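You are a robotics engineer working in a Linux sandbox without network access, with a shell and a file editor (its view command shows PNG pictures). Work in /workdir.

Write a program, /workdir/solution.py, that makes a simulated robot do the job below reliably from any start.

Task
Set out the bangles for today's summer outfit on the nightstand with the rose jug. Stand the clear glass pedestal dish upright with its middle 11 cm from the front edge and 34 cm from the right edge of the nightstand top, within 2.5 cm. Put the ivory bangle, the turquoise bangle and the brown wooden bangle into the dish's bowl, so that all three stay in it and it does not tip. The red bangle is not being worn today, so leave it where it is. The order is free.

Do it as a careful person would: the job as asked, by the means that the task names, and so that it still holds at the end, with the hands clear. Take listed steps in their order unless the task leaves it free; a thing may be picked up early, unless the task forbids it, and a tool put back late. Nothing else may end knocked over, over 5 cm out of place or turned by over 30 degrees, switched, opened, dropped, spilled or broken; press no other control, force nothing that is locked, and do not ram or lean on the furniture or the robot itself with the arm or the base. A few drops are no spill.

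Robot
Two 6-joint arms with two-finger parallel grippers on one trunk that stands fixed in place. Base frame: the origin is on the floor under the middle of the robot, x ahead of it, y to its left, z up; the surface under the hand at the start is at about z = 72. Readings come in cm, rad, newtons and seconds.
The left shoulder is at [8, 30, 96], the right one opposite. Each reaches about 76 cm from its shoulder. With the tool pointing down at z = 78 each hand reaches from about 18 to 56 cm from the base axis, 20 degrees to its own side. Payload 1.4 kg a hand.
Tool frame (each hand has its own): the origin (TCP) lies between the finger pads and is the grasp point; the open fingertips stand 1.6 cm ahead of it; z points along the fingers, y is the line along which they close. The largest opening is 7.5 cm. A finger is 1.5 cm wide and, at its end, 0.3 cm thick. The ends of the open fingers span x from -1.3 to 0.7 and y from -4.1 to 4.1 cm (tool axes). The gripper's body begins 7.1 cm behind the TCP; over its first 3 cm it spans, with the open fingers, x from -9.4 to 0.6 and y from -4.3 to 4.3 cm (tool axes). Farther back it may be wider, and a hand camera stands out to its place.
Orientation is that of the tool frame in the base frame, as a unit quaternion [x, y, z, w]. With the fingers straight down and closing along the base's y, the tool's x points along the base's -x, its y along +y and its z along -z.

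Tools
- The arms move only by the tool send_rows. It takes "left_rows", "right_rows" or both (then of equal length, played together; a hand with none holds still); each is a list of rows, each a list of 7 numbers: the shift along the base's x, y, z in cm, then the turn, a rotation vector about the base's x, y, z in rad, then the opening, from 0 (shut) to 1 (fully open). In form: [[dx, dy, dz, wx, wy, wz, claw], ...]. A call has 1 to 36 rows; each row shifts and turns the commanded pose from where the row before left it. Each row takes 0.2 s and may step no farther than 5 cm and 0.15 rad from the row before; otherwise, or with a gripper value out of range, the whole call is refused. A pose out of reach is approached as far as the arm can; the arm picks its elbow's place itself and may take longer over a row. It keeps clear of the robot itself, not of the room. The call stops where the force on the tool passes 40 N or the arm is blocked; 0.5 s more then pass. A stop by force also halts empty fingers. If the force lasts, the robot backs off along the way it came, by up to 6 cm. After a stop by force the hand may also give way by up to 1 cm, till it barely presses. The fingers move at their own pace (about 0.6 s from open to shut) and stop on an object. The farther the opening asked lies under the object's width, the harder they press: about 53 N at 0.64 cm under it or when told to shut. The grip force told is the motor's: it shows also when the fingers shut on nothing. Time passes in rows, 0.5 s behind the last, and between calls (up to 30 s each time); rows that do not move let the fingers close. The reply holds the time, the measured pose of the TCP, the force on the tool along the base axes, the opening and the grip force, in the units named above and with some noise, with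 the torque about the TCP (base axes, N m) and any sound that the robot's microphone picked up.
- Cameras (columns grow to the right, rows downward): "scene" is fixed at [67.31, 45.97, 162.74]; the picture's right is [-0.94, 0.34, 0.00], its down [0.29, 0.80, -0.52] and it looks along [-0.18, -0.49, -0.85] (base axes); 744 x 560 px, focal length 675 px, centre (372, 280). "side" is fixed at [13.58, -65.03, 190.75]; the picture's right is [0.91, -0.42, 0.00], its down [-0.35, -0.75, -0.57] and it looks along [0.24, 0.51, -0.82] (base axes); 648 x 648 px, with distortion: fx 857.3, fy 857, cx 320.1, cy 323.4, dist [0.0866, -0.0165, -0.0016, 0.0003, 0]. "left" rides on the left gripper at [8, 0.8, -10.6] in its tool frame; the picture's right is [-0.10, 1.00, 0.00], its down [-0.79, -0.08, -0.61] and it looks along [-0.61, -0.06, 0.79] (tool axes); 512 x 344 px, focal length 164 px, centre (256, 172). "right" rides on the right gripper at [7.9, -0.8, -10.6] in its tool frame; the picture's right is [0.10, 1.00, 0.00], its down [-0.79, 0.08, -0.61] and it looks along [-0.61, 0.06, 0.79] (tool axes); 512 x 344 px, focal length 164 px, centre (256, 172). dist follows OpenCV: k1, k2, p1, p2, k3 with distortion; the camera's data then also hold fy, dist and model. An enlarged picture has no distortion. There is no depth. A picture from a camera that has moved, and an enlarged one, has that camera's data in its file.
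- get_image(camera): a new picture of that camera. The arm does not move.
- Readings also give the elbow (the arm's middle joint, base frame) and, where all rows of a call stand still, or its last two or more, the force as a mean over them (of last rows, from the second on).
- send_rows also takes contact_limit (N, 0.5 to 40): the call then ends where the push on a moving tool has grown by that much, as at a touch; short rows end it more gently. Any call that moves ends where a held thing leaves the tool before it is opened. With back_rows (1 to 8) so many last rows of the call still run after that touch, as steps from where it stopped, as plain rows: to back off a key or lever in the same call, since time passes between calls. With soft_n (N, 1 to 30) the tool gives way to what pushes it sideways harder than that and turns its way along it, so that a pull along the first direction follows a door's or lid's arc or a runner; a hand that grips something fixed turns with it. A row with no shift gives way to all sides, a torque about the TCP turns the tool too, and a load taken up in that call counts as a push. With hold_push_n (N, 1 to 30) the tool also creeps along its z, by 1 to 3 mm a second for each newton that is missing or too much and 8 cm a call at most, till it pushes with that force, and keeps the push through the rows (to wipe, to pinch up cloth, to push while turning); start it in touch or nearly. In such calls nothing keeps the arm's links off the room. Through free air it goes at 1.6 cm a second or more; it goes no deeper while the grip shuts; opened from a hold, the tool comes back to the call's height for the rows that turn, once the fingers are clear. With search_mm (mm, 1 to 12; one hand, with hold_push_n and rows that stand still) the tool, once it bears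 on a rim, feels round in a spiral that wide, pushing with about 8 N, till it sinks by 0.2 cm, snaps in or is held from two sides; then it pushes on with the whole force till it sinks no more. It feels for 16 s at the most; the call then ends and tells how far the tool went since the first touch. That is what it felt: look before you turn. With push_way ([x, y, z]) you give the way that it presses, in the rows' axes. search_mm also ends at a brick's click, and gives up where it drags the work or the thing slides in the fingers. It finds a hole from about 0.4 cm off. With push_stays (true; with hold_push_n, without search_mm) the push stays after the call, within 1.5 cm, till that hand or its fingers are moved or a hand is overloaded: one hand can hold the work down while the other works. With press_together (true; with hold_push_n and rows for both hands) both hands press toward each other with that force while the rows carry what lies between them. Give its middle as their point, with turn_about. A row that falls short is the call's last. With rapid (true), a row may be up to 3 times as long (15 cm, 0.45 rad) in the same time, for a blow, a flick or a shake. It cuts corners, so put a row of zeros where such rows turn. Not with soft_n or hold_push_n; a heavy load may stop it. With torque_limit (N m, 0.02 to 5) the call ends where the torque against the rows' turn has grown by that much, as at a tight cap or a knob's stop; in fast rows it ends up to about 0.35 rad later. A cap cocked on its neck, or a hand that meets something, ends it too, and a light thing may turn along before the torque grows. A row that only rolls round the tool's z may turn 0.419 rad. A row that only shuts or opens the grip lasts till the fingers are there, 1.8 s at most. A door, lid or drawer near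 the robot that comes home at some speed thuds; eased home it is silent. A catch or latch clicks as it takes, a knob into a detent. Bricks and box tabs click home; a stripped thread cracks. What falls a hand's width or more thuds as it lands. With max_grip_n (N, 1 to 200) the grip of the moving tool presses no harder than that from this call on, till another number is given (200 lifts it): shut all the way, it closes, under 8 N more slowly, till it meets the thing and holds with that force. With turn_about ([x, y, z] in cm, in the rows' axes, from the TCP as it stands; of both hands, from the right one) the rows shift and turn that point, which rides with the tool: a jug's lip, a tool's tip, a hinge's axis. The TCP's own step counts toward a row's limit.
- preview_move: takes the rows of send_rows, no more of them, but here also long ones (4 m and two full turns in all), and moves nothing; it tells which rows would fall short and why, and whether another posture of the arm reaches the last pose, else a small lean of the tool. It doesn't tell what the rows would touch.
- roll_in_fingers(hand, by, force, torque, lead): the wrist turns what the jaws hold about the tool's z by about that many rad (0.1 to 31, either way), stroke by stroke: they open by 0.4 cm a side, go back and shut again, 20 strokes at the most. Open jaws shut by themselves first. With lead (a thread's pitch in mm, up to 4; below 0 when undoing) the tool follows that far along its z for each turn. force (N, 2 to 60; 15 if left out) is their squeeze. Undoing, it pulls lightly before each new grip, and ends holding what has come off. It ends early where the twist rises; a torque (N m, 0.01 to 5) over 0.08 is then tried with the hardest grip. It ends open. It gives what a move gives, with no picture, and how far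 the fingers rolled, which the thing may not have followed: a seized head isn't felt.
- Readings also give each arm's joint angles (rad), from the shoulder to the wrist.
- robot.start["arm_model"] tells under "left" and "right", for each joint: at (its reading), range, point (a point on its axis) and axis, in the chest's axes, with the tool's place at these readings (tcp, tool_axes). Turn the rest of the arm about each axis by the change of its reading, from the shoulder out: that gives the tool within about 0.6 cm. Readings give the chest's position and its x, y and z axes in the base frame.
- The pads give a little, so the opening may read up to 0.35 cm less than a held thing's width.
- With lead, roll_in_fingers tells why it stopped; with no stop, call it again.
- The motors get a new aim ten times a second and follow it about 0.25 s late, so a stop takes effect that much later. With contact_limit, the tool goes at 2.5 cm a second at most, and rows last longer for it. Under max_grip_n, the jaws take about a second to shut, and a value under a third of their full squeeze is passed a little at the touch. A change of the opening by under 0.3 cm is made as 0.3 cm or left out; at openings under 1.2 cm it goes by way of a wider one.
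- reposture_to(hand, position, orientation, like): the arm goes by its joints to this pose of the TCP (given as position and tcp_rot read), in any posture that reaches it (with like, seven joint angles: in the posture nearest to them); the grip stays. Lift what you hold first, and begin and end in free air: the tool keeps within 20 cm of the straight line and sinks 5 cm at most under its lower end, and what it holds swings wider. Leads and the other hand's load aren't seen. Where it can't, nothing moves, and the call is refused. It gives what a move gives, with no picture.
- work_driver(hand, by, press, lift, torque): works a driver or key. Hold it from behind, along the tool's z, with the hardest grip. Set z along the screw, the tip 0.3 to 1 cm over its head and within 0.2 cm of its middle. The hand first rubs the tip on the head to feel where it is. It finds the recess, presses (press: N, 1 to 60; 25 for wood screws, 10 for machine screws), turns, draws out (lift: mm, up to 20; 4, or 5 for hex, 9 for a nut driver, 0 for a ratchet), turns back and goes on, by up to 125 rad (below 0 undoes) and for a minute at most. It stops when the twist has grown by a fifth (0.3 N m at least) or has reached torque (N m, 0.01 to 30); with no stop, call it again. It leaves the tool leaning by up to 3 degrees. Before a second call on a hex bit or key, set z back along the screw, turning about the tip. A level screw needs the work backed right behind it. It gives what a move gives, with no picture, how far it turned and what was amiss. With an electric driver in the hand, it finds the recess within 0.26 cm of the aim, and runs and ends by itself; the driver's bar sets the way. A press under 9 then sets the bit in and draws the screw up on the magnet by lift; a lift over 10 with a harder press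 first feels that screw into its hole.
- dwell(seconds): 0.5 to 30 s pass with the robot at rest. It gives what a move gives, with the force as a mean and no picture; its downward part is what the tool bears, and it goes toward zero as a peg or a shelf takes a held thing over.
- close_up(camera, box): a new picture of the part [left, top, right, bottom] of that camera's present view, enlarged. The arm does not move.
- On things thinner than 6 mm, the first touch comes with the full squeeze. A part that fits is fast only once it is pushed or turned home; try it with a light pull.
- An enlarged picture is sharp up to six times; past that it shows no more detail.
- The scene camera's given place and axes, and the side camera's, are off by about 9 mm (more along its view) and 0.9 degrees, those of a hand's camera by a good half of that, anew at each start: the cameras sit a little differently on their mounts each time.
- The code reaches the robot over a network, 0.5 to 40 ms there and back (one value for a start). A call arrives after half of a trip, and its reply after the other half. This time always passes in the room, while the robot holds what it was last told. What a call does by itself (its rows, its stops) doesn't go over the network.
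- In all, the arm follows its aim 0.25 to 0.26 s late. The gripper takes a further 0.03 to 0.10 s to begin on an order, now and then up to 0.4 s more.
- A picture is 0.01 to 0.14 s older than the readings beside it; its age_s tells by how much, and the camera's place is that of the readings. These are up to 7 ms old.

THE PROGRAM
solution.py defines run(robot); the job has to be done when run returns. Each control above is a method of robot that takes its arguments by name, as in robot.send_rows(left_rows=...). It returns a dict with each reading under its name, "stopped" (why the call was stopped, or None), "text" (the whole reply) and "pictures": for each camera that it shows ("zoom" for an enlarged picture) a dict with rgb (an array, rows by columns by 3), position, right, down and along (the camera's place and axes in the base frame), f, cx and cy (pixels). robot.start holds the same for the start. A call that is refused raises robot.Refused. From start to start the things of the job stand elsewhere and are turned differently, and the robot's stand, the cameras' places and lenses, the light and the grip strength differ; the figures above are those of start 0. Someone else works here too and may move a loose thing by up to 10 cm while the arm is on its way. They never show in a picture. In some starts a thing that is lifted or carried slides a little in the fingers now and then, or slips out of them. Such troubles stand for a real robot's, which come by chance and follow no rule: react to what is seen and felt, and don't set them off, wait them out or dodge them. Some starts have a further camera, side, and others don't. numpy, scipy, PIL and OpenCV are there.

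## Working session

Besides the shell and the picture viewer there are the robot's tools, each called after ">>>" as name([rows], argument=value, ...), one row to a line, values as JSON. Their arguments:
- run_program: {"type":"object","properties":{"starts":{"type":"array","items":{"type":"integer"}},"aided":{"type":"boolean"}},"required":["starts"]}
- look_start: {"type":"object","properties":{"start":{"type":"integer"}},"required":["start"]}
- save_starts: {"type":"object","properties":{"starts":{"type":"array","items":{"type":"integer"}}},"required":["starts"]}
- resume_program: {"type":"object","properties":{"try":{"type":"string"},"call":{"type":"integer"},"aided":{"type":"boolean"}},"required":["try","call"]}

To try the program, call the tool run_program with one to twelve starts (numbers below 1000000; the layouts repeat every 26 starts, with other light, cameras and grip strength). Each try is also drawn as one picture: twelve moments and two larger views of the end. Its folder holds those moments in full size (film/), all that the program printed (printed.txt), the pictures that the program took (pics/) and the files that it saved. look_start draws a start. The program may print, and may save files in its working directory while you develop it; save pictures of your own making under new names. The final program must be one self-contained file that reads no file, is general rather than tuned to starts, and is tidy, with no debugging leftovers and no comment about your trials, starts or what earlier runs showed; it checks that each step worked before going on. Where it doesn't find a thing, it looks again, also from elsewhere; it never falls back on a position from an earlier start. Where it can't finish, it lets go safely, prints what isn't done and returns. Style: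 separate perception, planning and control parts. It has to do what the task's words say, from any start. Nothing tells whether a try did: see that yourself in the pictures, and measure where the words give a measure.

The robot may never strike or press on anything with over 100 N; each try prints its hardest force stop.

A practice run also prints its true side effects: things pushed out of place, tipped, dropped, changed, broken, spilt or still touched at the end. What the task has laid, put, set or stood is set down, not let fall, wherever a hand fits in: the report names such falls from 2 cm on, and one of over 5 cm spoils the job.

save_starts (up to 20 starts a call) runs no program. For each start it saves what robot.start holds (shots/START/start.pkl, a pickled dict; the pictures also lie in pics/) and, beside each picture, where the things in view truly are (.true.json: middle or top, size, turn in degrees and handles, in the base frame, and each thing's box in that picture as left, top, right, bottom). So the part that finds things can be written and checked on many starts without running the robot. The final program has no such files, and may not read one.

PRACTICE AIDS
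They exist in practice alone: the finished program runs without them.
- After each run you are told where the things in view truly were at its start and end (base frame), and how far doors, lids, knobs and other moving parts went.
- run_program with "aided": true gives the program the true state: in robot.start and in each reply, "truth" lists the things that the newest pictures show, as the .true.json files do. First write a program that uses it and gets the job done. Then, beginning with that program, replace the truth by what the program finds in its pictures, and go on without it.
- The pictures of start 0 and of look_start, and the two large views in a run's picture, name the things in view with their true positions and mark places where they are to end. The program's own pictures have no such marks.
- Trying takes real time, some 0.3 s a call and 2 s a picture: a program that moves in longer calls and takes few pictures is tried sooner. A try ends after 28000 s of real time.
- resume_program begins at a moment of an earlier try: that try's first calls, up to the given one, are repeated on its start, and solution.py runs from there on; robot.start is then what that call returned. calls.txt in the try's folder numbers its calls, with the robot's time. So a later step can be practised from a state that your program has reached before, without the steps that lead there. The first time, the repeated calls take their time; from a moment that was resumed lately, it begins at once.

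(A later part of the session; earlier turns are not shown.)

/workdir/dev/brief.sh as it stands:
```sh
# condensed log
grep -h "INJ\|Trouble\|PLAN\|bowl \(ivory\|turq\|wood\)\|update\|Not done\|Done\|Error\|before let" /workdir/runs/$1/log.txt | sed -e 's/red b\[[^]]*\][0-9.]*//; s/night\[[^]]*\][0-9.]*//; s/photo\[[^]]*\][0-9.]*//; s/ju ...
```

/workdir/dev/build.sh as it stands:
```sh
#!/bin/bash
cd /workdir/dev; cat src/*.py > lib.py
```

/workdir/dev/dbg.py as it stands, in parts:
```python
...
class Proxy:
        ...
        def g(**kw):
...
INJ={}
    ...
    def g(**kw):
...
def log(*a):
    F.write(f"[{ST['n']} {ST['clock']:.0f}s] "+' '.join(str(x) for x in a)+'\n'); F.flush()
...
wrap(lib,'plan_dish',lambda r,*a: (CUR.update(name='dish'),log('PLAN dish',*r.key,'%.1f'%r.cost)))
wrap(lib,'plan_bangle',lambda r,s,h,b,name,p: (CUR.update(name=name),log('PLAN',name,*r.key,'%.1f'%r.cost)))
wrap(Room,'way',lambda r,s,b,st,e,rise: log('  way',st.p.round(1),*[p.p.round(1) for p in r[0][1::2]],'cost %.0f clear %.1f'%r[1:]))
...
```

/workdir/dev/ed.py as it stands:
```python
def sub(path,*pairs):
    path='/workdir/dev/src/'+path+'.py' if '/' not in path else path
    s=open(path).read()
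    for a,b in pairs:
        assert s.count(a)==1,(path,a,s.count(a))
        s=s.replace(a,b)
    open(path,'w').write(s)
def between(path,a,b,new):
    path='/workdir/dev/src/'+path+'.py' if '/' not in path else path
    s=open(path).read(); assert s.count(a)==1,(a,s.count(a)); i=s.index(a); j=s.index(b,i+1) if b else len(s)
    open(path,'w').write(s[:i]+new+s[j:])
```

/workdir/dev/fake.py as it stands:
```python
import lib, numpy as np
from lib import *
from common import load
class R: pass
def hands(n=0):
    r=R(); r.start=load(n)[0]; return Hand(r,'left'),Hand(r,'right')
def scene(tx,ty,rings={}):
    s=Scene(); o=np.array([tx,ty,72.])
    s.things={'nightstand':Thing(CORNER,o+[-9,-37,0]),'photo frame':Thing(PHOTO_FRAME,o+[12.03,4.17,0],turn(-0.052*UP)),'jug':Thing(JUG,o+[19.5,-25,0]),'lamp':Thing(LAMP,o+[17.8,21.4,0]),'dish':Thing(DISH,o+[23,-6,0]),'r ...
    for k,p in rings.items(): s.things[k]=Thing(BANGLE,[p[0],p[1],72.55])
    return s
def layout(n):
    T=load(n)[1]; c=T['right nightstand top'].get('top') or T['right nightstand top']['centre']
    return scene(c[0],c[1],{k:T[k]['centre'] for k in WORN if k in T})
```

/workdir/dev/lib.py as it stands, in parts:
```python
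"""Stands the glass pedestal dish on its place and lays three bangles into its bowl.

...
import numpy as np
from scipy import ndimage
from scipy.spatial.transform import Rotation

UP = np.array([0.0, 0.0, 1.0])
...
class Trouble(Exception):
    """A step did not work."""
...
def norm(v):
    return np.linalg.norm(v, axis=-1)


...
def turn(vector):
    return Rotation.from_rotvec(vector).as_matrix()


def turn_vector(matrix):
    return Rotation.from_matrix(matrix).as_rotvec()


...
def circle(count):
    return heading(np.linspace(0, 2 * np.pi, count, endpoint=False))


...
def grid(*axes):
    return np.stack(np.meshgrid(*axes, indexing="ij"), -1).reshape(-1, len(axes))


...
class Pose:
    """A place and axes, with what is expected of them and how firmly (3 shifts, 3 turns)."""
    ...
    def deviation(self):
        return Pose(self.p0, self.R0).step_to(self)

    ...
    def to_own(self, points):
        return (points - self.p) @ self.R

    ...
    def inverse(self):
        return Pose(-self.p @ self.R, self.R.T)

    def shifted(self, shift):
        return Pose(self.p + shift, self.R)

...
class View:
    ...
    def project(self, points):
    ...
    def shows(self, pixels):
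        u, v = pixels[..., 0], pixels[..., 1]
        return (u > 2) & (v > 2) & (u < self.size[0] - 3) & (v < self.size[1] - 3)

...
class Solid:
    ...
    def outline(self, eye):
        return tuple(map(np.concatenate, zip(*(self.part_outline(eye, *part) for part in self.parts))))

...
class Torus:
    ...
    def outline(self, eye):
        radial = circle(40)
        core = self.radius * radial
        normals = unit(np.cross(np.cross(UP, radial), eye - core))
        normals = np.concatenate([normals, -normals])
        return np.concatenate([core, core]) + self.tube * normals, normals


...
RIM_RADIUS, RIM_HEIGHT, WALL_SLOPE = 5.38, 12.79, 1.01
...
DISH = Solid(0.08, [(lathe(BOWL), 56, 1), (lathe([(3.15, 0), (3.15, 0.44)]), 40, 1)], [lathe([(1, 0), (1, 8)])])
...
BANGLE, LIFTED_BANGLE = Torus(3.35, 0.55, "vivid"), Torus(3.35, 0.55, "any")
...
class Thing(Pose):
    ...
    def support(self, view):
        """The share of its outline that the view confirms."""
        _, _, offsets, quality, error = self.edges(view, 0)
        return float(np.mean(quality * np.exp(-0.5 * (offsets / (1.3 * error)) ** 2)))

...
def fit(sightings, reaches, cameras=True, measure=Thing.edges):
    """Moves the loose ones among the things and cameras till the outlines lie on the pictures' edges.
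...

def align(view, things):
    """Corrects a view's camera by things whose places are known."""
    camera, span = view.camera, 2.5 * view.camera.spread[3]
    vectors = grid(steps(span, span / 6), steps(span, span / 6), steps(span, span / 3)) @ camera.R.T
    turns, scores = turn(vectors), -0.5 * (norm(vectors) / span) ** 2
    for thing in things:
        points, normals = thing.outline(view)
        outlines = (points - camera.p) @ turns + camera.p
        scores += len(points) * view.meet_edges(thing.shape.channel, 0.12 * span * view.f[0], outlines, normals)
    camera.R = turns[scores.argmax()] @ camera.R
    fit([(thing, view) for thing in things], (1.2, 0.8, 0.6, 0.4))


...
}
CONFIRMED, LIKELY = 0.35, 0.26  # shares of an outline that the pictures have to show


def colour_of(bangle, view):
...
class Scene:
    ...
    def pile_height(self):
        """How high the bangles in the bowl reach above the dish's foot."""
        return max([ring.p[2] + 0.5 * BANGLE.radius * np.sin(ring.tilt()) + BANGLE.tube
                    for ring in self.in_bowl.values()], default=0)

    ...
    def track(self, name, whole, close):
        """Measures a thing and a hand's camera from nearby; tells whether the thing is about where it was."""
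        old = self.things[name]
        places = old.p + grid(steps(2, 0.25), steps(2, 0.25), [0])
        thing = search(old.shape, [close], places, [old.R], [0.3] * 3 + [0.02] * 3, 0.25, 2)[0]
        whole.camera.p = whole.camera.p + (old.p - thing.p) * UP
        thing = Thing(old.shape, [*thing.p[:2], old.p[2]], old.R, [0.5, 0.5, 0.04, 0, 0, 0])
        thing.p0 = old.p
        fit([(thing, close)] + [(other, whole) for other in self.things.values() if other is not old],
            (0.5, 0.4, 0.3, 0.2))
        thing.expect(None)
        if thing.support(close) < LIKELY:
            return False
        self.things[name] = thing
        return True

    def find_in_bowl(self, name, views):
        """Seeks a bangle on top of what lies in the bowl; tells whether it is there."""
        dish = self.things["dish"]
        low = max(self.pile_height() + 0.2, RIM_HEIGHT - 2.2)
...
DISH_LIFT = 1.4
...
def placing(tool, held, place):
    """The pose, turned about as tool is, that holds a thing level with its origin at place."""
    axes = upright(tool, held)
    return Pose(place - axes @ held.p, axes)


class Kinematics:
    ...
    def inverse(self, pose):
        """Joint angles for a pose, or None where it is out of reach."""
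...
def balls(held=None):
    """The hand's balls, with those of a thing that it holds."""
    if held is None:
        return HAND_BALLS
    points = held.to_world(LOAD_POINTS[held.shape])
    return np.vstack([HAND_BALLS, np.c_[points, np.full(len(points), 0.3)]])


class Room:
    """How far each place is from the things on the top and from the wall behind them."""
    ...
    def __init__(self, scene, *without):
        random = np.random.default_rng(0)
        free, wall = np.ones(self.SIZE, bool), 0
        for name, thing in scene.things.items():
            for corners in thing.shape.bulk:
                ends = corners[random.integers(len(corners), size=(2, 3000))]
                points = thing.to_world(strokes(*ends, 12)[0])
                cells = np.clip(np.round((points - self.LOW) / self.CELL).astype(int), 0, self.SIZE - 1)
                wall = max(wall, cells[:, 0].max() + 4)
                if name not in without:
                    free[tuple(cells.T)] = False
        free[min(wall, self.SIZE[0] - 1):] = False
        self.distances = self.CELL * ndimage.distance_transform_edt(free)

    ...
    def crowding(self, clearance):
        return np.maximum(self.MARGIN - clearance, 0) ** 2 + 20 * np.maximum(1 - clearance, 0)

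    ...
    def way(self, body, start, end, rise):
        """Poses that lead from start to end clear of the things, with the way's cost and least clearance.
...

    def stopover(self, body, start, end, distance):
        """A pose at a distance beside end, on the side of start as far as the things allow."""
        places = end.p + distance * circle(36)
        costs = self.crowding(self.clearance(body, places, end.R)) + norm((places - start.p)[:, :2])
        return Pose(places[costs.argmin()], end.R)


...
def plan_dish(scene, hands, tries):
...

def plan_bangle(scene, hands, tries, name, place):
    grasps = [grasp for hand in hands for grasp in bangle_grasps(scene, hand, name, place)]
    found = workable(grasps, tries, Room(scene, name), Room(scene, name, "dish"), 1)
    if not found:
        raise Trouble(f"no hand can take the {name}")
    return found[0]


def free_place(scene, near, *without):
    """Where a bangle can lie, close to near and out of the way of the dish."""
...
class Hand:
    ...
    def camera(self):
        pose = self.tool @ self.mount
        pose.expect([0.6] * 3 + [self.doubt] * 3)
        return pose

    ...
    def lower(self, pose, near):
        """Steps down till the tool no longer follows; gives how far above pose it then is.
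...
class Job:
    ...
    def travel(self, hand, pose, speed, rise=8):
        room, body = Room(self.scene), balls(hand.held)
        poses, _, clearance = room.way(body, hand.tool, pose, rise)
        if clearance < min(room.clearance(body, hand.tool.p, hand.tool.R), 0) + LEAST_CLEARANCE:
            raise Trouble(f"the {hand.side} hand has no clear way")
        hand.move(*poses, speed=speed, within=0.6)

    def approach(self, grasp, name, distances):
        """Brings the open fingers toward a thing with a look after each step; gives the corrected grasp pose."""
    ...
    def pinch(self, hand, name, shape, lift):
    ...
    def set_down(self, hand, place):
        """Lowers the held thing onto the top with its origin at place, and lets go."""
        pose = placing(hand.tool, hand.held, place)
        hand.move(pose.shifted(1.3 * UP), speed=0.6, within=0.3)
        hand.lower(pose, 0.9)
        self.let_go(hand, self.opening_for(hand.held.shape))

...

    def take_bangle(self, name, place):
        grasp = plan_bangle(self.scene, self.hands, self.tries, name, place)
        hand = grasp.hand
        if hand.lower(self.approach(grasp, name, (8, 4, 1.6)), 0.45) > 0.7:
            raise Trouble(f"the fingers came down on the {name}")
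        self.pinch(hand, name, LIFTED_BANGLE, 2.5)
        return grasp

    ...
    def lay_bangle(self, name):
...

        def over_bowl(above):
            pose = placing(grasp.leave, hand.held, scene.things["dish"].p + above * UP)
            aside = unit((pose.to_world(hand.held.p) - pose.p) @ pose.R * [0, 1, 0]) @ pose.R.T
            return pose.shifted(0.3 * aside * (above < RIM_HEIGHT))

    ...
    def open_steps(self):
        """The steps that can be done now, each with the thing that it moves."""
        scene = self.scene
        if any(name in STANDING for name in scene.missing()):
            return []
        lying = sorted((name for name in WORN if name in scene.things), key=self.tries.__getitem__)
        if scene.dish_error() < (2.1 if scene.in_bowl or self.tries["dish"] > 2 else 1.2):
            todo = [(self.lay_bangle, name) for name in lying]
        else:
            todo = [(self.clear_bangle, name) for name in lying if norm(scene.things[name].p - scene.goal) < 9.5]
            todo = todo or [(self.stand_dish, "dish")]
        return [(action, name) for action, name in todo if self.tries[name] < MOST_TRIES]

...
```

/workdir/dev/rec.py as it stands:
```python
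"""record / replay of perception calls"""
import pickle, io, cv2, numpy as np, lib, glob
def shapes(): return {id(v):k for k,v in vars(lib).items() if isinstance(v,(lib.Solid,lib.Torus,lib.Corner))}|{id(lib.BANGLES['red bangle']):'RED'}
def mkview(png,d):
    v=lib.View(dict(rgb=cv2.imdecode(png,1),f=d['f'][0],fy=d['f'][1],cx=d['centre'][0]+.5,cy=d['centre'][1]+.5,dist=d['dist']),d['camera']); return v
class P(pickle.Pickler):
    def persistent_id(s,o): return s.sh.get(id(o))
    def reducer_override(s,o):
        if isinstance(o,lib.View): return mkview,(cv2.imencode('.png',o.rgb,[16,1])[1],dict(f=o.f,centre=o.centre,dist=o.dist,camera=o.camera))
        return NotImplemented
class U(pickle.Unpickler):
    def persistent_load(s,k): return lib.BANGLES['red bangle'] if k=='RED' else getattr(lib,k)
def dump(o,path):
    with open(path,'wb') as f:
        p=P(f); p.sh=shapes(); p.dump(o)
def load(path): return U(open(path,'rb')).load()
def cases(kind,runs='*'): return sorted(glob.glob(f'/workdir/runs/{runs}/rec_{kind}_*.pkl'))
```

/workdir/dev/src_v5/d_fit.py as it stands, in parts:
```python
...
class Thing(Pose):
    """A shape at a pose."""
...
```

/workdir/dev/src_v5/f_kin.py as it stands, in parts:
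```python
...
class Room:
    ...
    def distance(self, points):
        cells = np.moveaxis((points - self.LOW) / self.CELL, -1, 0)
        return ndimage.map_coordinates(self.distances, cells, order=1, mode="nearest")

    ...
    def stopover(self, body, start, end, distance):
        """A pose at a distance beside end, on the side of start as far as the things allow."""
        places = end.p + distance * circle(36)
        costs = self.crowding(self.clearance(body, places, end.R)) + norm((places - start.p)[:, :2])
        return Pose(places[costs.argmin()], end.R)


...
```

```bash
cd /workdir/dev && cat > t13.py <<'E'
import rec, lib, numpy as np, cv2
from lib import *
from common import draw, sheet
ims=[]
for f in ('024_start3/rec_track_066','022_start105/rec_track_049','023_start114/rec_track_037','023_start108/rec_track_043'):
    d=rec.load('/workdir/runs/'+f+'.pkl'); s,name,whole,close=d['args']
    a=cv2.resize(whole.rgb,None,fx=1.5,fy=1.5)
    for t in s.things.values():
        p,n=t.outline(whole)
        for u in whole.project(p):
            if whole.shows(u): cv2.circle(a,tuple(int(x*1.5+0.5) for x in u),2,(0,255,0),-1)
    ims.append(a)
cv2.imwrite('/workdir/view/a.png',np.vstack([np.hstack(ims[:2]),np.hstack(ims[2:])])[...,::-1])
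E
python t13.py
```

```text
(no output)
```

View /workdir/view/a.png

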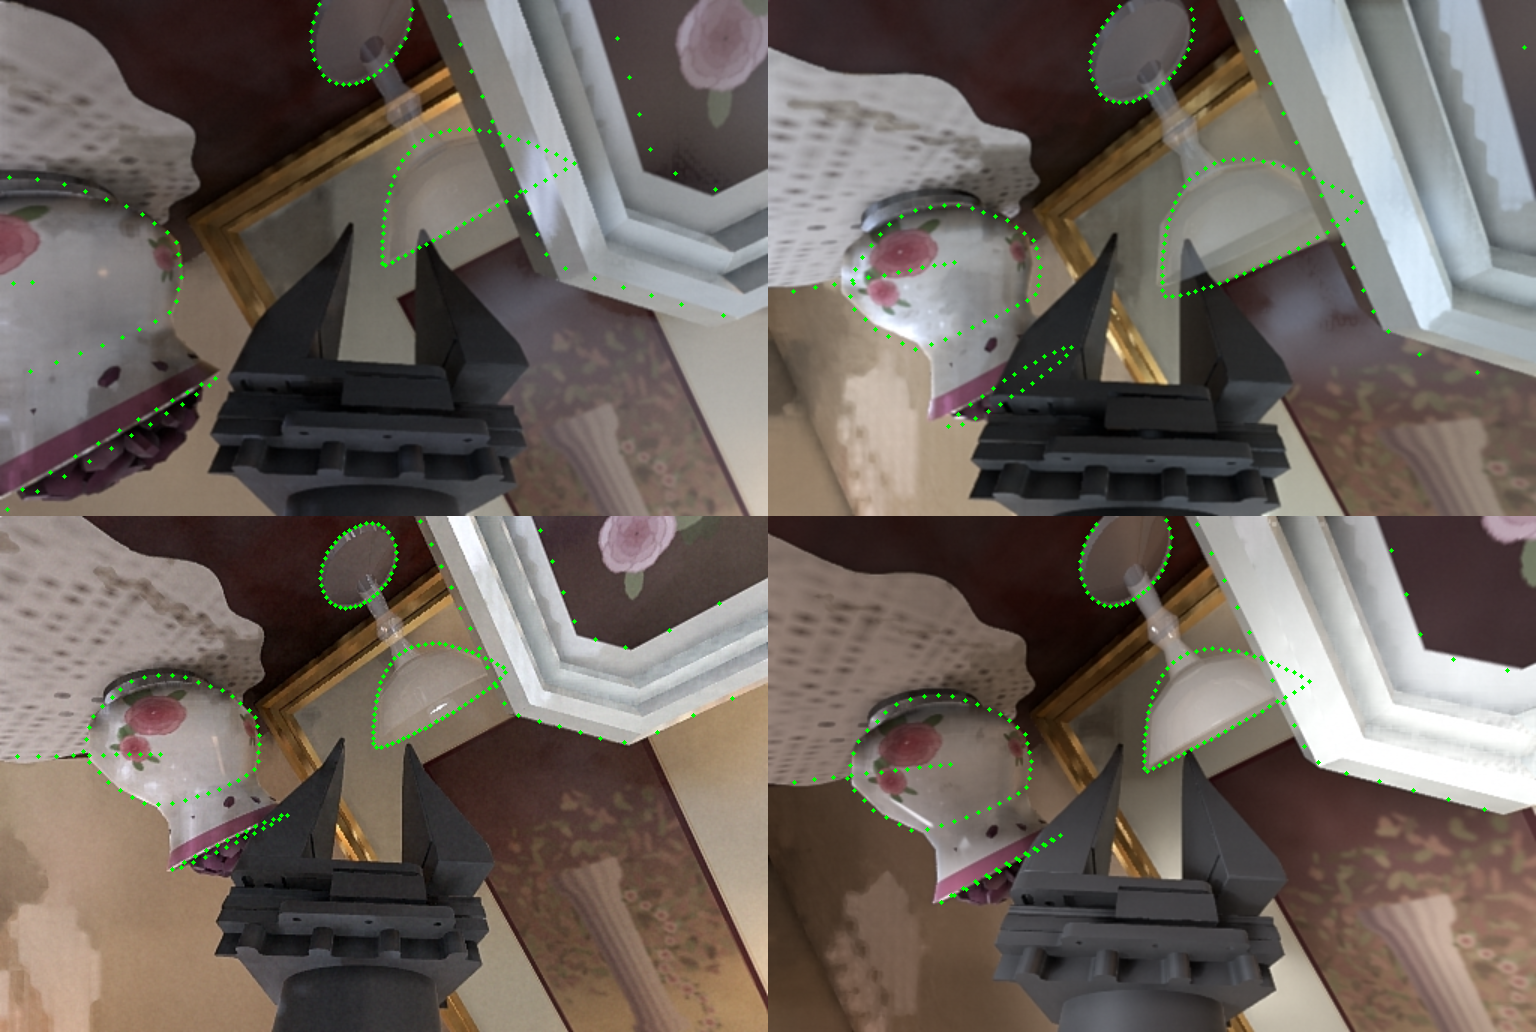

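```bash
cd /workdir/dev && cp lib.py lib_old.py && python - <<'E'
from ed import *
sub('d_fit',("""    fit([(thing, view) for thing in things], (1.2, 0.8, 0.6, 0.4))
""","""    nearest = min([30] + [norm(thing.p - camera.p) for thing in things])
    fit([(thing, view) for thing in things], nearest * np.array([0.04, 0.027, 0.02, 0.013]))
"""))
E
./build.sh && cat > t14.py <<'E'
import rec, lib, numpy as np, sys, pickle, inspect
from lib import *
import lib_old
src=inspect.getsource(lib_old.align).replace('def align','def align_old'); exec(src,vars(lib))
np.set_printoptions(precision=2,suppress=True,linewidth=200)
rows=[]
for f in sum((rec.cases('track',r) for r in sys.argv[1:]),[]):
    out=[]
    for al in (lib.align_old,lib.align):
        d=rec.load(f); s,name,whole,close=d['args']
        c=whole.camera; c.p,c.R=c.p0,c.R0
        al(whole,s.things.values()); ok=s.track(name,whole,close); t=s.things[name]
        T=d['truth'].get('glass pedestal dish' if name=='dish' else name)
        e=t.p[:2]-np.array(T['centre'])[:2] if T else np.zeros(2)
        out.append((ok,e,c.to_own(t.p),t.support(close),c.p,c.R))
    a,b=out; de=norm(a[1]-b[1]); dr=norm(a[2]-b[2])
    rows.append((norm(a[1]),norm(b[1]),de,dr,a[3],b[3]))
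    if de>0.25 or dr>0.25 or a[0]!=b[0]: print(f[14:-4],name,a[0],b[0],a[1],b[1],'rel %.2f'%dr,'sup %.2f %.2f'%(a[3],b[3]),flush=True)
rows=np.array(rows); print(len(rows),'median',np.median(rows,0),'mean',rows.mean(0))
E
(python t14.py '024_*' > o1.txt & python t14.py '023_*' > o2.txt; wait); cat o1.txt o2.txt
```

```text
024_start3/rec_track_252 wooden bangle True True [-0.18 -0.18] [-0.08 -0.45] rel 0.41 sup 0.74 0.77
180 median [0.25 0.24 0.   0.   0.66 0.66] mean [0.3  0.3  0.   0.   0.65 0.65]
023_start110/rec_track_219 wooden bangle True True [-0.33  0.05] [-0.03  0.02] rel 0.02 sup 0.58 0.58
218 median [0.29 0.29 0.   0.   0.68 0.68] mean [0.34 0.33 0.01 0.   0.66 0.66]
```

```bash
cd /workdir/dev && cat > t13.py <<'E'
import rec, lib, numpy as np, cv2
from lib import *
ims=[]
def show(s,whole):
    a=cv2.resize(whole.rgb,None,fx=1.5,fy=1.5)
    for t in s.things.values():
        p,n=t.outline(whole)
        for u in whole.project(p):
            if whole.shows(u): cv2.circle(a,tuple(int(x*1.5+0.5) for x in u),2,(0,255,0),-1)
    ims.append(a[:380,200:])
for f in ('024_start3/rec_track_060','024_start3/rec_track_063','024_start3/rec_track_066'):
    d=rec.load('/workdir/runs/'+f+'.pkl'); s,name,whole,close=d['args']
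    c=whole.camera; c.p,c.R=c.p0,c.R0; show(s,whole); align(whole,s.things.values()); show(s,whole); print(c.deviation().round(3)); s.track(name,whole,close); show(s,whole); print(c.deviation().round(3),s.things['photo frame'].p,d['truth']['photo frame'] if 'photo frame' in d['truth'] else [ (k,v['centre']) for k,v in d['truth'].items()])
cv2.imwrite('/workdir/view/a.png',np.vstack([np.hstack(ims[i:i+3]) for i in (0,3,6)])[...,::-1])
E
python t13.py
```

```text
[-0.009 -0.025  0.083 -0.006  0.002 -0.002]Traceback (most recent call last):
  File "/workdir/dev/t13.py", line 13, in <module>
    c=whole.camera; c.p,c.R=c.p0,c.R0; show(s,whole); align(whole,s.things.values()); show(s,whole); print(c.deviation().round(3)); s.track(name,whole,close); show(s,whole); print(c.deviation().round(3),s.things['photo frame'].p,d['truth']['photo frame'] if 'photo frame' in d['truth'] else [ (k,v['centre']) for k,v in d['truth'].items()])
                                                                                                                                                                                                                                                                                                        ~^^^^^^^^^^
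KeyError: 'centre'
```

View /workdir/view/a.png

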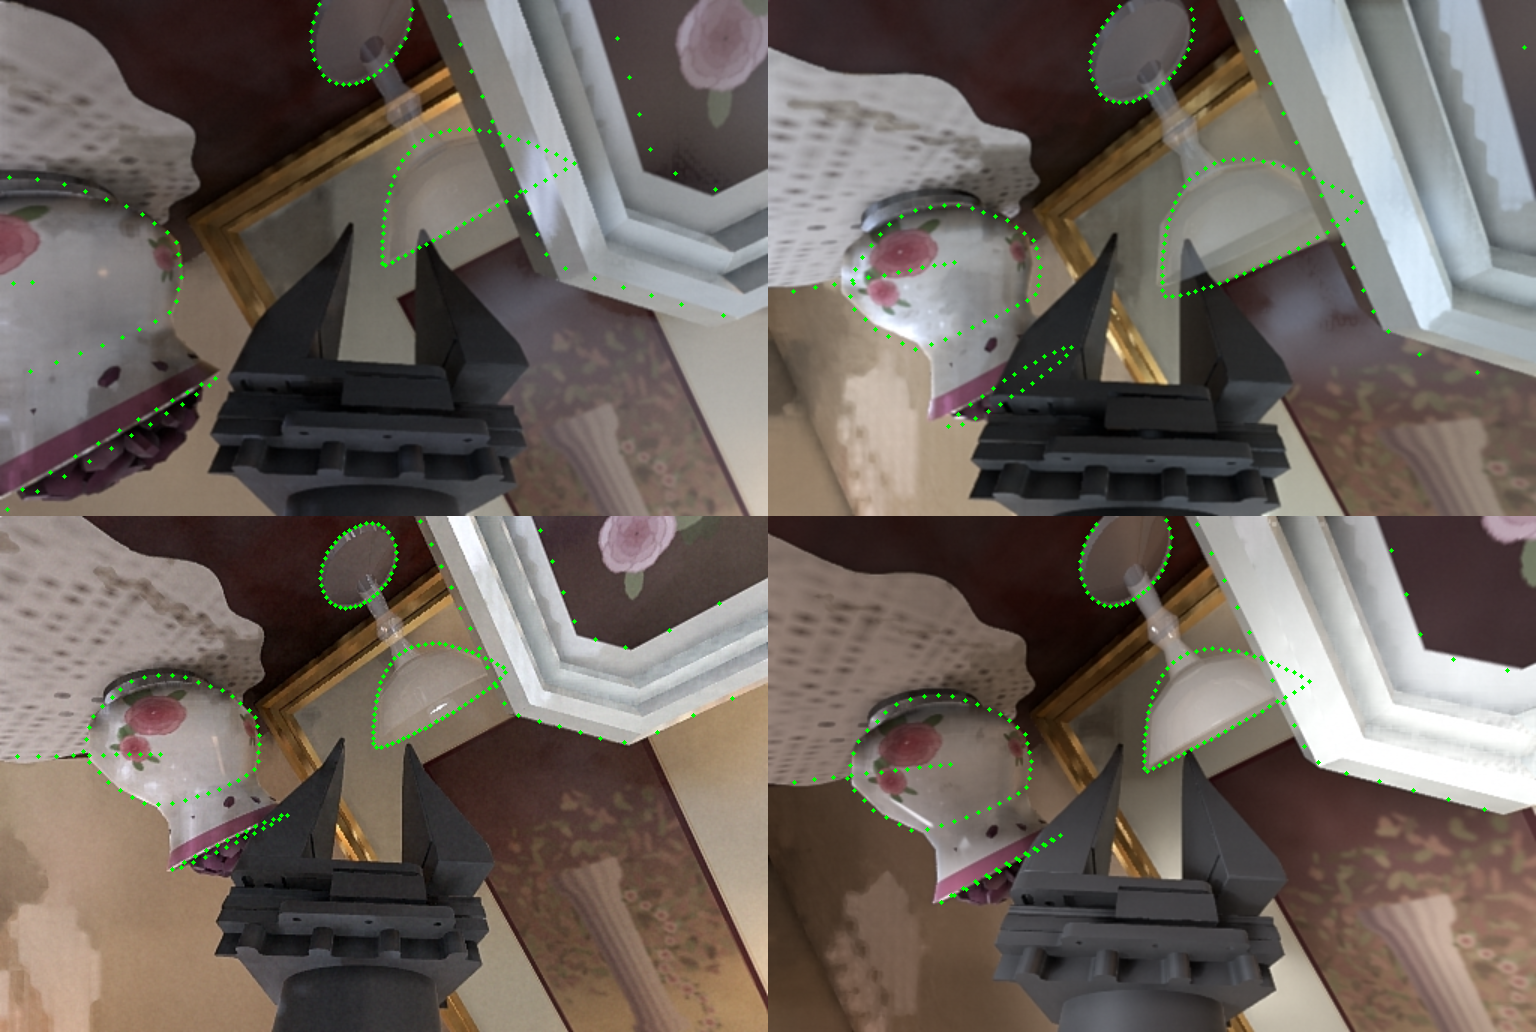

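```bash
cd /workdir/dev && sed -i "s/,d\['truth'\]\['photo frame'\] if.*$/)/" t13.py && python t13.py
```

```text
[-0.009 -0.025  0.083 -0.006  0.002 -0.002]
[-0.056 -0.101  0.028 -0.006 -0.002  0.001] [56.73627808  3.53338637 72.00807684]
[-0.001 -0.123 -0.195  0.004 -0.004  0.014]
[-0.073 -0.259 -0.295  0.002 -0.009  0.016] [56.73627808  3.53338637 72.00807684]
[ 0.103 -0.32   0.092  0.009  0.005  0.007]
[-0.166 -0.636  0.192  0.008  0.01   0.026] [56.73627808  3.53338637 72.00807684]
```

View /workdir/view/a.png

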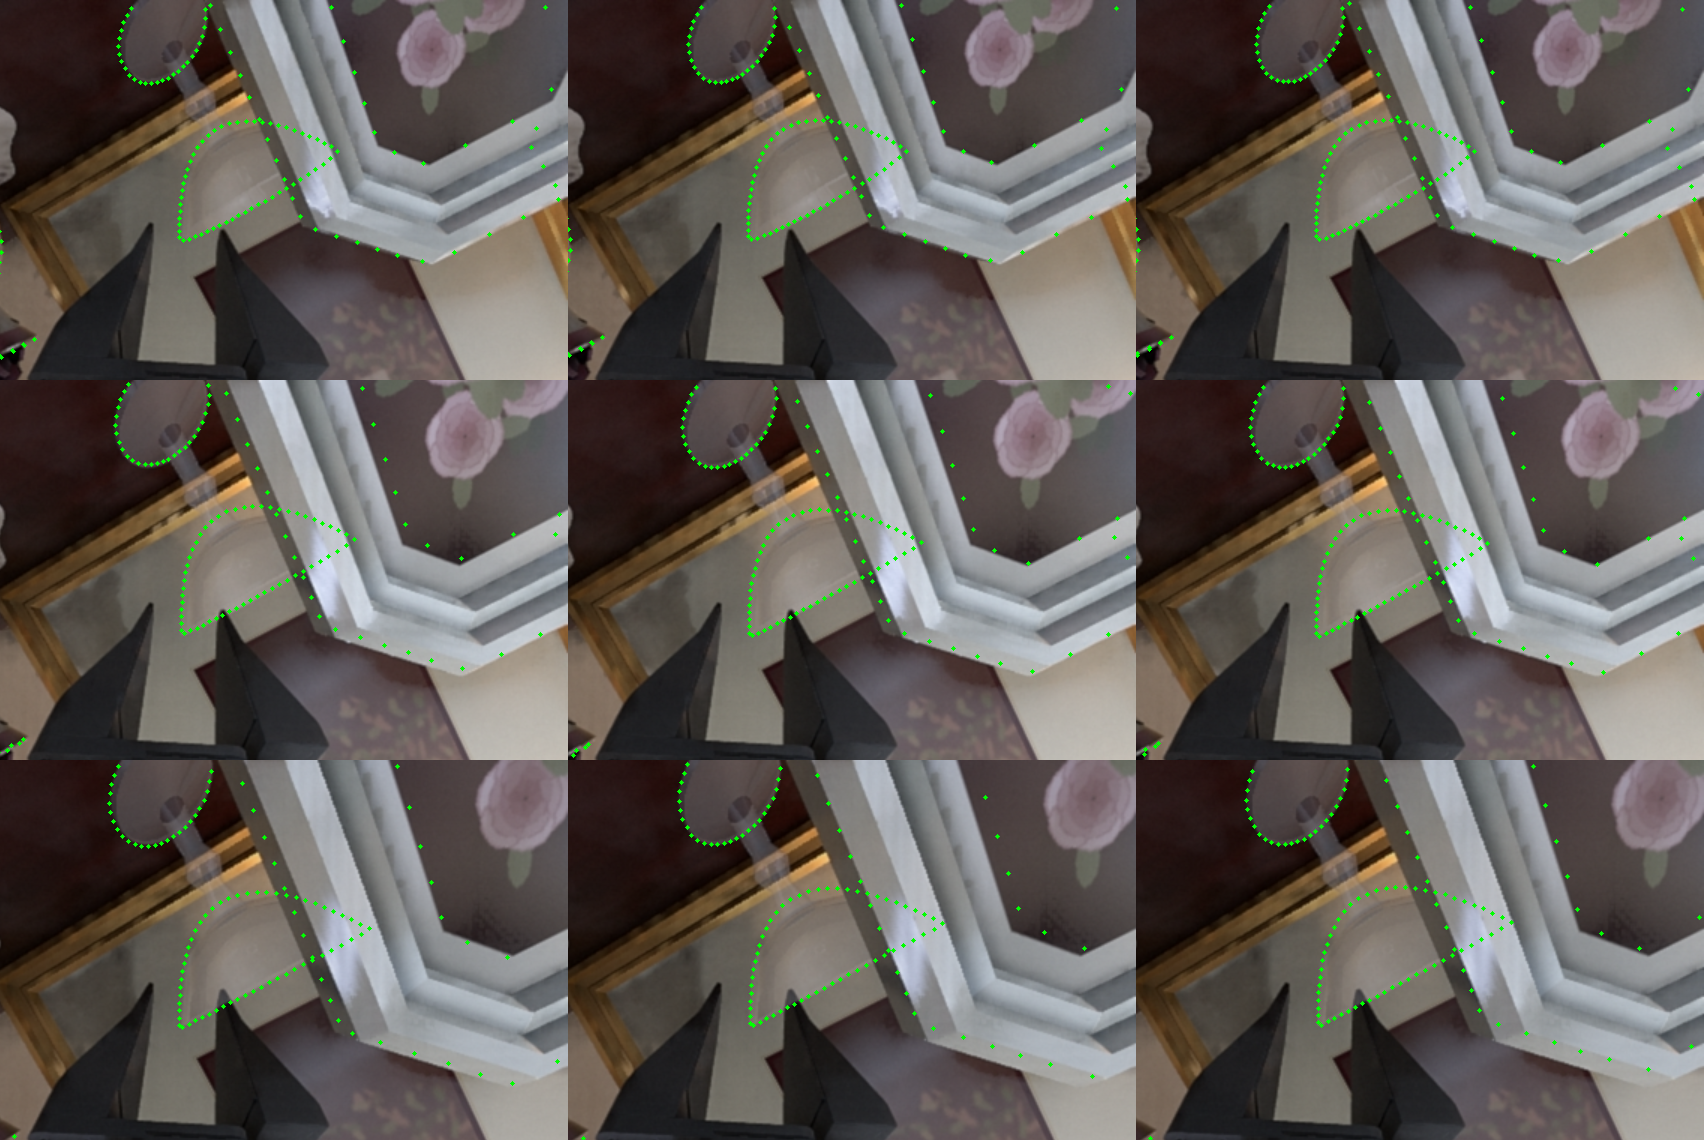

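```bash
cd /workdir/dev && cp src_v5/d_fit.py src/d_fit.py && python - <<'E'
from ed import *
sub('e_survey',('''        if thing.support(close) < LIKELY:
            return False
        self.things[name] = thing
        return True
''','''        if thing.support(close) < LIKELY:
            return False
        if norm(thing.p - old.p) > LEAST_SHIFT:
            self.things[name] = thing
        else:
            whole.camera.p = whole.camera.p + old.p - thing.p
        return True
'''),
('''CONFIRMED, LIKELY = 0.35, 0.26  # shares of an outline that the pictures have to show
''','''CONFIRMED, LIKELY = 0.35, 0.26  # shares of an outline that the pictures have to show
LEAST_SHIFT = 0.8  # a smaller shift of a thing in one view is put down to the camera's place
'''))
sub('a_head',('''from scipy import ndimage
''','''from scipy import ndimage, sparse
from scipy.sparse.csgraph import dijkstra
from scipy.spatial import cKDTree
'''))
between('f_kin','        random = np.random.default_rng(0)\n        share =','    def stopover','''        low, high = np.minimum(start.p, end.p) - [4, 14, 0], np.maximum(start.p, end.p) + [2, 14, rise]
        lattice = grid(*(np.linspace(a, b, round((b - a) / 1.2) + 1) for a, b in zip(low, high)))
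        places = np.vstack([start.p, end.p, lattice])
        behind, ahead = norm(places - start.p) + 1e-6, norm(places - end.p)
        axes = turn((behind / (behind + ahead))[:, None] * turn_vector(end.R @ start.R.T)) @ start.R
        clearance = self.clearance(body, places, axes)
        links = cKDTree(places).query_pairs(2.8, output_type="ndarray").T
        efforts = norm(places[links[0]] - places[links[1]]) * (1 + self.crowding(clearance)[links].mean(0)) + 0.1
        graph = sparse.csr_matrix((efforts, links), shape=(len(places),) * 2)
        costs, before = dijkstra(graph, directed=False, indices=0, return_predecessors=True)
        back = [1]
        while back[-1] != 0:
            back.append(before[back[-1]])
        return [Pose(places[i], axes[i]) for i in reversed(back[:-1:2])], costs[1], clearance[back].min()

''')
sub('f_kin',('''def plan_bangle(scene, hands, tries, name, place):
    grasps =''','''def plan_bangle(scene, hands, tries, name, place):
    """The best grasp for taking a bangle to place, or None."""
    grasps ='''),
('''    if not found:
        raise Trouble(f"no hand can take the {name}")
    return found[0]
''','''    return found[0] if found else None
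'''))
between('h_hand','    def take_bangle','        def over_bowl','''    def take_bangle(self, grasp, name):
        if grasp.hand.lower(self.approach(grasp, name, (8, 4, 1.6)), 0.45) > 0.7:
            raise Trouble(f"the fingers came down on the {name}")
        self.pinch(grasp.hand, name, LIFTED_BANGLE, 2.5)

    def shift_bangle(self, name):
        """Sets a bangle down beside the dish's place, where it is out of the way and in easy reach."""
        place = free_place(self.scene, (self.scene.things[name].p + self.scene.goal) / 2, name)
        grasp = plan_bangle(self.scene, self.hands, self.tries, name, place)
        if grasp is None:
            raise Trouble(f"no hand can take the {name}")
        self.take_bangle(grasp, name)
        self.travel(grasp.hand, placing(grasp.leave, grasp.hand.held, place + 3 * UP), 2)
        self.set_down(grasp.hand, place)

    def lay_bangle(self, name):
        scene = self.scene
        height = max(RIM_HEIGHT - 0.35, scene.pile_height() + BANGLE.tube + 0.35)
        grasp = plan_bangle(scene, self.hands, self.tries, name, scene.things["dish"].p + height * UP)
        if grasp is None:
            self.shift_bangle(name)
            return
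        self.take_bangle(grasp, name)
        hand = grasp.hand

''')
sub('h_hand',('(self.clear_bangle, name)','(self.shift_bangle, name)'))
sub('/workdir/dev/dbg.py',("log('PLAN',name,*r.key,'%.1f'%r.cost)","log('PLAN',name,*(r.key if r else ['NONE']),r and '%.1f'%r.cost,p)"))
E
./build.sh && python -c "import lib, dbg" && awk 'length>120' lib.py; cat p4.py; cat > p5.py <<'E'
import rec, lib, lib_old, numpy as np, time
from fake import *
np.set_printoptions(precision=1,suppress=True,linewidth=220)
H=hands()
for tx,ty,dx,dy in ((45,-0.5,0,0),(45,-0.5,-0.8,2.9),(50,-5.5,-0.8,2.9),(40,4.5,3,3),(40,4.5,0,-3)):
    s=scene(tx,ty); d=s.things['dish']; d.p=d.p+[dx,dy,0]
    t=time.time(); g=plan_dish(s,H,Counter()); t=time.time()-t; room=Room(s,'dish'); held=g.take.inverse()@d; body=balls(Thing(DISH,held.p,held.R))
    a=(body,g.take.shifted(DISH_LIFT*UP),g.leave.shifted(DISH_LIFT*UP),0)
    P,c,cl=room.way(*a); _,c0,cl0=lib_old.Room.way(room,*a)
    fine=np.concatenate([np.linspace(p.p,q.p,8) for p,q in zip([a[1]]+P,P)]); ax=np.repeat([p.R for p in P],8,0)
    print(g.key,'%.1fs'%t,'cost %.0f/%.0f clear %.1f/%.1f fine %.1f'%(c,c0,cl,cl0,room.clearance(body,fine,ax).min()),a[1].p,*[p.p[:2] for p in P])
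    room=Room(s); t=time.time(); P,c,cl=room.way(balls(),g.hand.lookout,g.take.shifted(10*g.out),8); print('    %.2fs'%(time.time()-t),round(c),round(cl,1),*[p.p for p in P])
E
python p5.py
```

```text
# map of ring places: can they be taken, and how clear are the ways
from fake import *
import sys
H=hands()
tx,ty=float(sys.argv[1]),float(sys.argv[2])
for dx in (-5,-1,3,7,11):
    row=[]
    for dy in np.arange(36,-34,-5):
        s=scene(tx,ty); s.things['dish']=Thing(DISH,s.goal); p=np.array([tx+dx,ty+dy,72.55]); n='ivory bangle'
        if Room(s).distance(p+3.9*circle(24)).min()<0.6 or Room(s).distance(p[None])[0]<1: row.append('    .    '); continue
        s.things[n]=Thing(BANGLE,p)
        try: g=plan_bangle(s,H,Counter(),n,s.goal+12.44*UP)
        except Trouble: row.append('  NONE   '); continue
        c0=Room(s).way(balls(),g.hand.lookout,g.take.shifted(8*UP),8)[2]
        held=g.take.inverse()@s.things.pop(n); held=Thing(LIFTED_BANGLE,held.p,held.R); room=Room(s); b=balls(held)
        st=g.take.shifted(2.5*UP); over=placing(g.leave,held,s.goal+15.8*UP); so=room.stopover(b,st,over,11)
        c1=room.way(b,st,so,0)[2]; c2=room.clearance(b,np.linspace(so.p,over.p,12),over.R).min()
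        row.append('%s%4.1f%4.1f'%(g.key[1][0],min(c0,c1),c2)+('' if g.hand.kinematics.reaches(so,0.5) else '!'))
    print('%3d'%dx,'|'.join(row))
('dish', 'right', np.float64(0.8), np.float64(0.85), np.float64(1.0)) 0.4s cost 71/96 clear 1.8/1.6 fine 1.7 [ 65.  -10.4  85.4] [ 64.6 -12.2] [ 61.1 -14.7] [ 57.5 -15.9] [ 53.9 -17.1] [ 50.4 -14.7] [ 48.  -12.2] [44.9 -8. ]
    0.11s 30 5.5 [ 39.4 -20.4  99.4] [ 43.  -19.2  96.9] [ 45.5 -16.8  94.5] [ 49.1 -14.5  93.3] [ 52.7 -12.1  92. ] [ 56.7 -10.7  89.6]
('dish', 'right', np.float64(1.0), np.float64(0.85), np.float64(1.0)) 0.4s cost 129/184 clear 0.7/0.7 fine 0.6 [65.2 -8.1 85.4] [ 66.  -10.1] [ 62.4 -13.7] [ 58.8 -16.2] [ 55.1 -17.4] [ 51.5 -16.2] [ 49.1 -12.5] [45.8 -8.3]
    0.10s 31 5.0 [ 36.9 -22.7  99.4] [ 39.2 -20.3  96.9] [ 41.6 -17.9  94.5] [ 45.1 -16.7  92. ] [ 48.7 -14.3  90.8] [ 53.4 -11.9  90.8] [ 57.2 -10.4  89.6]
('dish', 'right', np.float64(1.2), np.float64(0.85), np.float64(1.0)) 0.4s cost 160/233 clear 0.6/0.6 fine 0.5 [ 70.7 -13.3  85.4] [ 71.5 -14. ] [ 70.3 -17.6] [ 65.4 -20.1] [ 60.5 -22.5] [ 56.9 -21.3] [ 54.4 -17.6] [ 51.1 -13.4]
    0.10s 34 5.4 [ 39.5 -20.3  99.4] [ 44.4 -20.3  96.9] [ 49.2 -20.3  94.5] [ 54.1 -19.1  93.3] [ 58.9 -17.9  92. ] [ 63.  -16.4  89.6]
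('dish', 'right', np.float64(0.8), np.float64(0.85), np.float64(1.0)) 0.4s cost 93/122 clear 1.4/1.3 fine 1.1 [63.5 -2.8 85.4] [63.1 -4.2] [60.7 -6.6] [57.  -8.9] [ 52.2 -11.3] [ 48.6 -11.3] [45.  -8.9] [42.6 -6.6] [40.5 -3.2]
    0.11s 33 3.5 [ 38.2 -20.1  98.2] [ 40.6 -17.7  96.9] [ 44.1 -15.3  95.7] [ 46.5 -12.9  94.5] [ 48.9 -10.5  93.3] [51.3 -8.1 92. ] [53.7 -5.7 89.6] [55.3 -4.  89.6]
('dish', 'left', np.float64(1.4), np.float64(0.85), np.float64(1.0)) 0.4s cost 44/47 clear 2.6/2.6 fine 2.5 [58.9 -7.3 85.4] [55.  -9.4] [50.3 -9.4] [46.7 -9.4] [43.1 -8.2] [40.7 -4.7] [37.6 -0.8]
    0.12s 38 4.7 [35.9 21.5 99.4] [38.3 17.9 98.2] [40.8 15.5 95.7] [43.2 13.1 93.3] [45.6  8.4 93.3] [48.1  3.6 93.3] [49.3 -1.2 92. ] [51.  -5.1 89.6]
```

```bash
cd /workdir/dev && cat > p4.py <<'E'
# map of ring places: can they be taken (directly or by way of a free place), and how clear are the ways
from fake import *
import sys
H=hands()
tx,ty=float(sys.argv[1]),float(sys.argv[2])
for dx in (-5,-1,3,7,11):
    row=[]
    for dy in np.arange(36,-34,-5):
        s=scene(tx,ty); s.things['dish']=Thing(DISH,s.goal); p=np.array([tx+dx,ty+dy,72.55]); n='ivory bangle'
        if Room(s).distance(p+3.9*circle(24)).min()<0.6 or Room(s).distance(p[None])[0]<1: row.append('  .  '); continue
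        s.things[n]=Thing(BANGLE,p)
        g=plan_bangle(s,H,Counter(),n,s.goal+14*UP)
        if g is None:
            q=free_place(s,(p+s.goal)/2,n); g=plan_bangle(s,H,Counter(),n,q)
            if g is None: row.append('NONE '); continue
            s.things[n]=Thing(BANGLE,q); g2=plan_bangle(s,H,Counter(),n,s.goal+14*UP)
            row.append('%s>%s  '%(g.key[1][0],g2.key[1][0] if g2 else '?')); continue
        c0=Room(s).way(balls(),g.hand.lookout,g.take.shifted(8*UP),8)[2]
        held=g.take.inverse()@s.things.pop(n); held=Thing(LIFTED_BANGLE,held.p,held.R); room=Room(s); b=balls(held)
        st=g.take.shifted(2.5*UP); over=placing(g.leave,held,s.goal+15.8*UP); so=room.stopover(b,st,over,11)
        c1=room.way(b,st,so,0)[2]
        row.append('%s%4.1f'%(g.key[1][0],min(c0,c1)))
    print('%3d'%dx,'|'.join(row))
E
(python p4.py 50 -5.5 > o1.txt & python p4.py 50 4.5 > o2.txt; wait); cat o1.txt; echo; cat o2.txt
```

```text
 -5 l 2.8|l 2.7|l 2.8|r 2.8|r 2.8|r 2.8|r 2.7|r 1.3|  .  |r 2.1|r 2.8|r 1.6|  .  |  .  
 -1 l 2.8|l 2.7|l 2.8|r 2.4|r 2.7|r 2.8|r 2.7|  .  |  .  |  .  |r 2.8|  .  |  .  |  .  
  3 l 2.8|l 2.7|l 2.7|l 2.7|r 2.7|r 2.7|r 1.6|  .  |  .  |  .  |r 3.0|r 2.4|  .  |  .  
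  7 l 2.7|l 2.7|l 0.7|l-0.3|l 1.0|r 1.7|r 1.2|  .  |  .  |r 0.9|r 2.9|r 2.3|r 2.4|r 2.5
 11 l 2.7|l 0.5|  .  |  .  |  .  |  .  |  .  |  .  |  .  |r 1.9|r 2.1|r 0.9|r-0.3|r 0.4

 -5 l 2.8|l 2.8|l 2.8|l 2.8|l 2.7|l 2.7|l 2.7|r 1.2|  .  |l 2.2|l 2.7|  .  |  .  |  .  
 -1 l 2.8|l 2.8|l 2.8|l 2.8|l 2.8|l 2.8|l 2.7|  .  |  .  |  .  |r 2.7|  .  |  .  |  .  
  3 l 2.8|l 2.8|l 2.8|l 2.6|l 2.7|l 2.8|l 2.0|  .  |  .  |  .  |r 2.8|r 2.5|  .  |  .  
  7 l 2.8|l 2.8|l 0.7|NONE |l 0.9|l 1.8|l 1.3|  .  |  .  |r 0.8|r 2.7|r 2.7|r 2.5|r 2.5
 11 l 2.8|l 0.8|  .  |  .  |  .  |  .  |  .  |  .  |  .  |r 2.0|r 1.5|r 1.1|r-0.3|r 0.4
```

```bash
cd /workdir/dev && ./brief.sh 024_start20 | cut -c1-170 && cat >> dbg.py <<'E'
_pb=lib.plan_bangle
def plan_none(s,h,t,name,p):
    if name in INJ.get('none',[]): INJ['none'].remove(name); log('INJECT no plan',name); return None
    return _pb(s,h,t,name,p)
lib.plan_bangle=plan_none
E
echo '{"116": {"none": ["ivory bangle","wooden bangle"]}, "46": {"none": ["wooden bangle"]}}' > inject.json; python -c "import dbg"; cat ../solution.py
```

```text
[25 22s] update 9 views; ivory[ 44. -21.7]0.92 turqu[45.6 7.4]0.87 woode[47.1 23.9]0.77 dish[ 72.8 -11.7]0.66 bowl [] missing [] dish_err 21.21
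[25 22s] PLAN dish dish right 0.8 0.85 1.0 4.5
[80 89s] before let go [52.55 -8.41 72.84] tilt 2.4 TRUE [53.1, -8.1, 78.7] 5
[93 102s] update 4 views; ivory[ 44. -21.7]0.91 turqu[45.6 7.4]0.86 woode[47.1 23.8]0.79 dish[53.5 -8.4]0.70 bowl [] missing [] dish_err 1.71
[93 102s] PLAN dish dish left 1.0 0.6 -1.0 0.8
[149 144s] before let go [52.15 -8.85 72.09] tilt 1.2 TRUE [52.2, -8.4, 78.6] 3
[163 158s] update 4 views; ivory[ 44. -21.7]0.91 turqu[45.6 7.4]0.81 woode[47.1 23.9]0.78 dish[52.4 -8.8]0.71 bowl [] missing [] dish_err 0.62
[163 158s] PLAN ivory ivory right 0.42 0.4 1.0 12.3
[202 196s] before let go [52.47 -9.15 84.56] tilt 0.3 TRUE [52.5, -9.0, 84.6] 0
[207 200s] bowl ivory True (([-0.02, -0.25, 11.07]), 8) TRUE [52.5, -8.8, 83.1] 9
[218 210s] update 4 views; turqu[45.6 7.4]0.84 woode[47.1 23.8]0.80 dish[52.4 -8.8]0.73 bowl ['ivory'] missing [] dish_err 0.63
[218 210s] PLAN turquoise turquoise right 0.42 0.0 1.0 13.0
[266 257s] before let go [52.55 -8.96 84.68] tilt 0.1 TRUE [52.5, -8.7, 84.8] 2
[271 261s] bowl turquoise True (([-0.16, 0.02, 12.19]), 11) TRUE [52.6, -8.5, 84.0] 9
[282 272s] update 4 views; woode[47.1 23.8]0.77 dish[52.4 -8.8]0.75 bowl ['ivory', 'turquoise'] missing [] dish_err 0.62
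[282 272s] Trouble: no hand can take the wooden
[290 278s] update 4 views; woode[47.1 23.8]0.78 dish[52.4 -8.8]0.75 bowl ['ivory', 'turquoise'] missing [] dish_err 0.62
[290 278s] PLAN wooden wooden left 0.66 0.0 1.0 13.5
[329 317s] before let go [52.32 -8.92 85.88] tilt 0.4 TRUE [52.7, -8.8, 86.0] 1
[334 321s] bowl wooden True (([ 0.13, 0.3 , 13.13]), 9) TRUE [52.8, -8.4, 85.0] 10
[344 331s] update 4 views; dish[52.4 -8.8]0.73 bowl ['ivory', 'turquoise', 'wooden'] missing [] dish_err 0.63
[344 331s] Done.
import sys; sys.path.insert(0,'/workdir/dev')
from dbg import run
```

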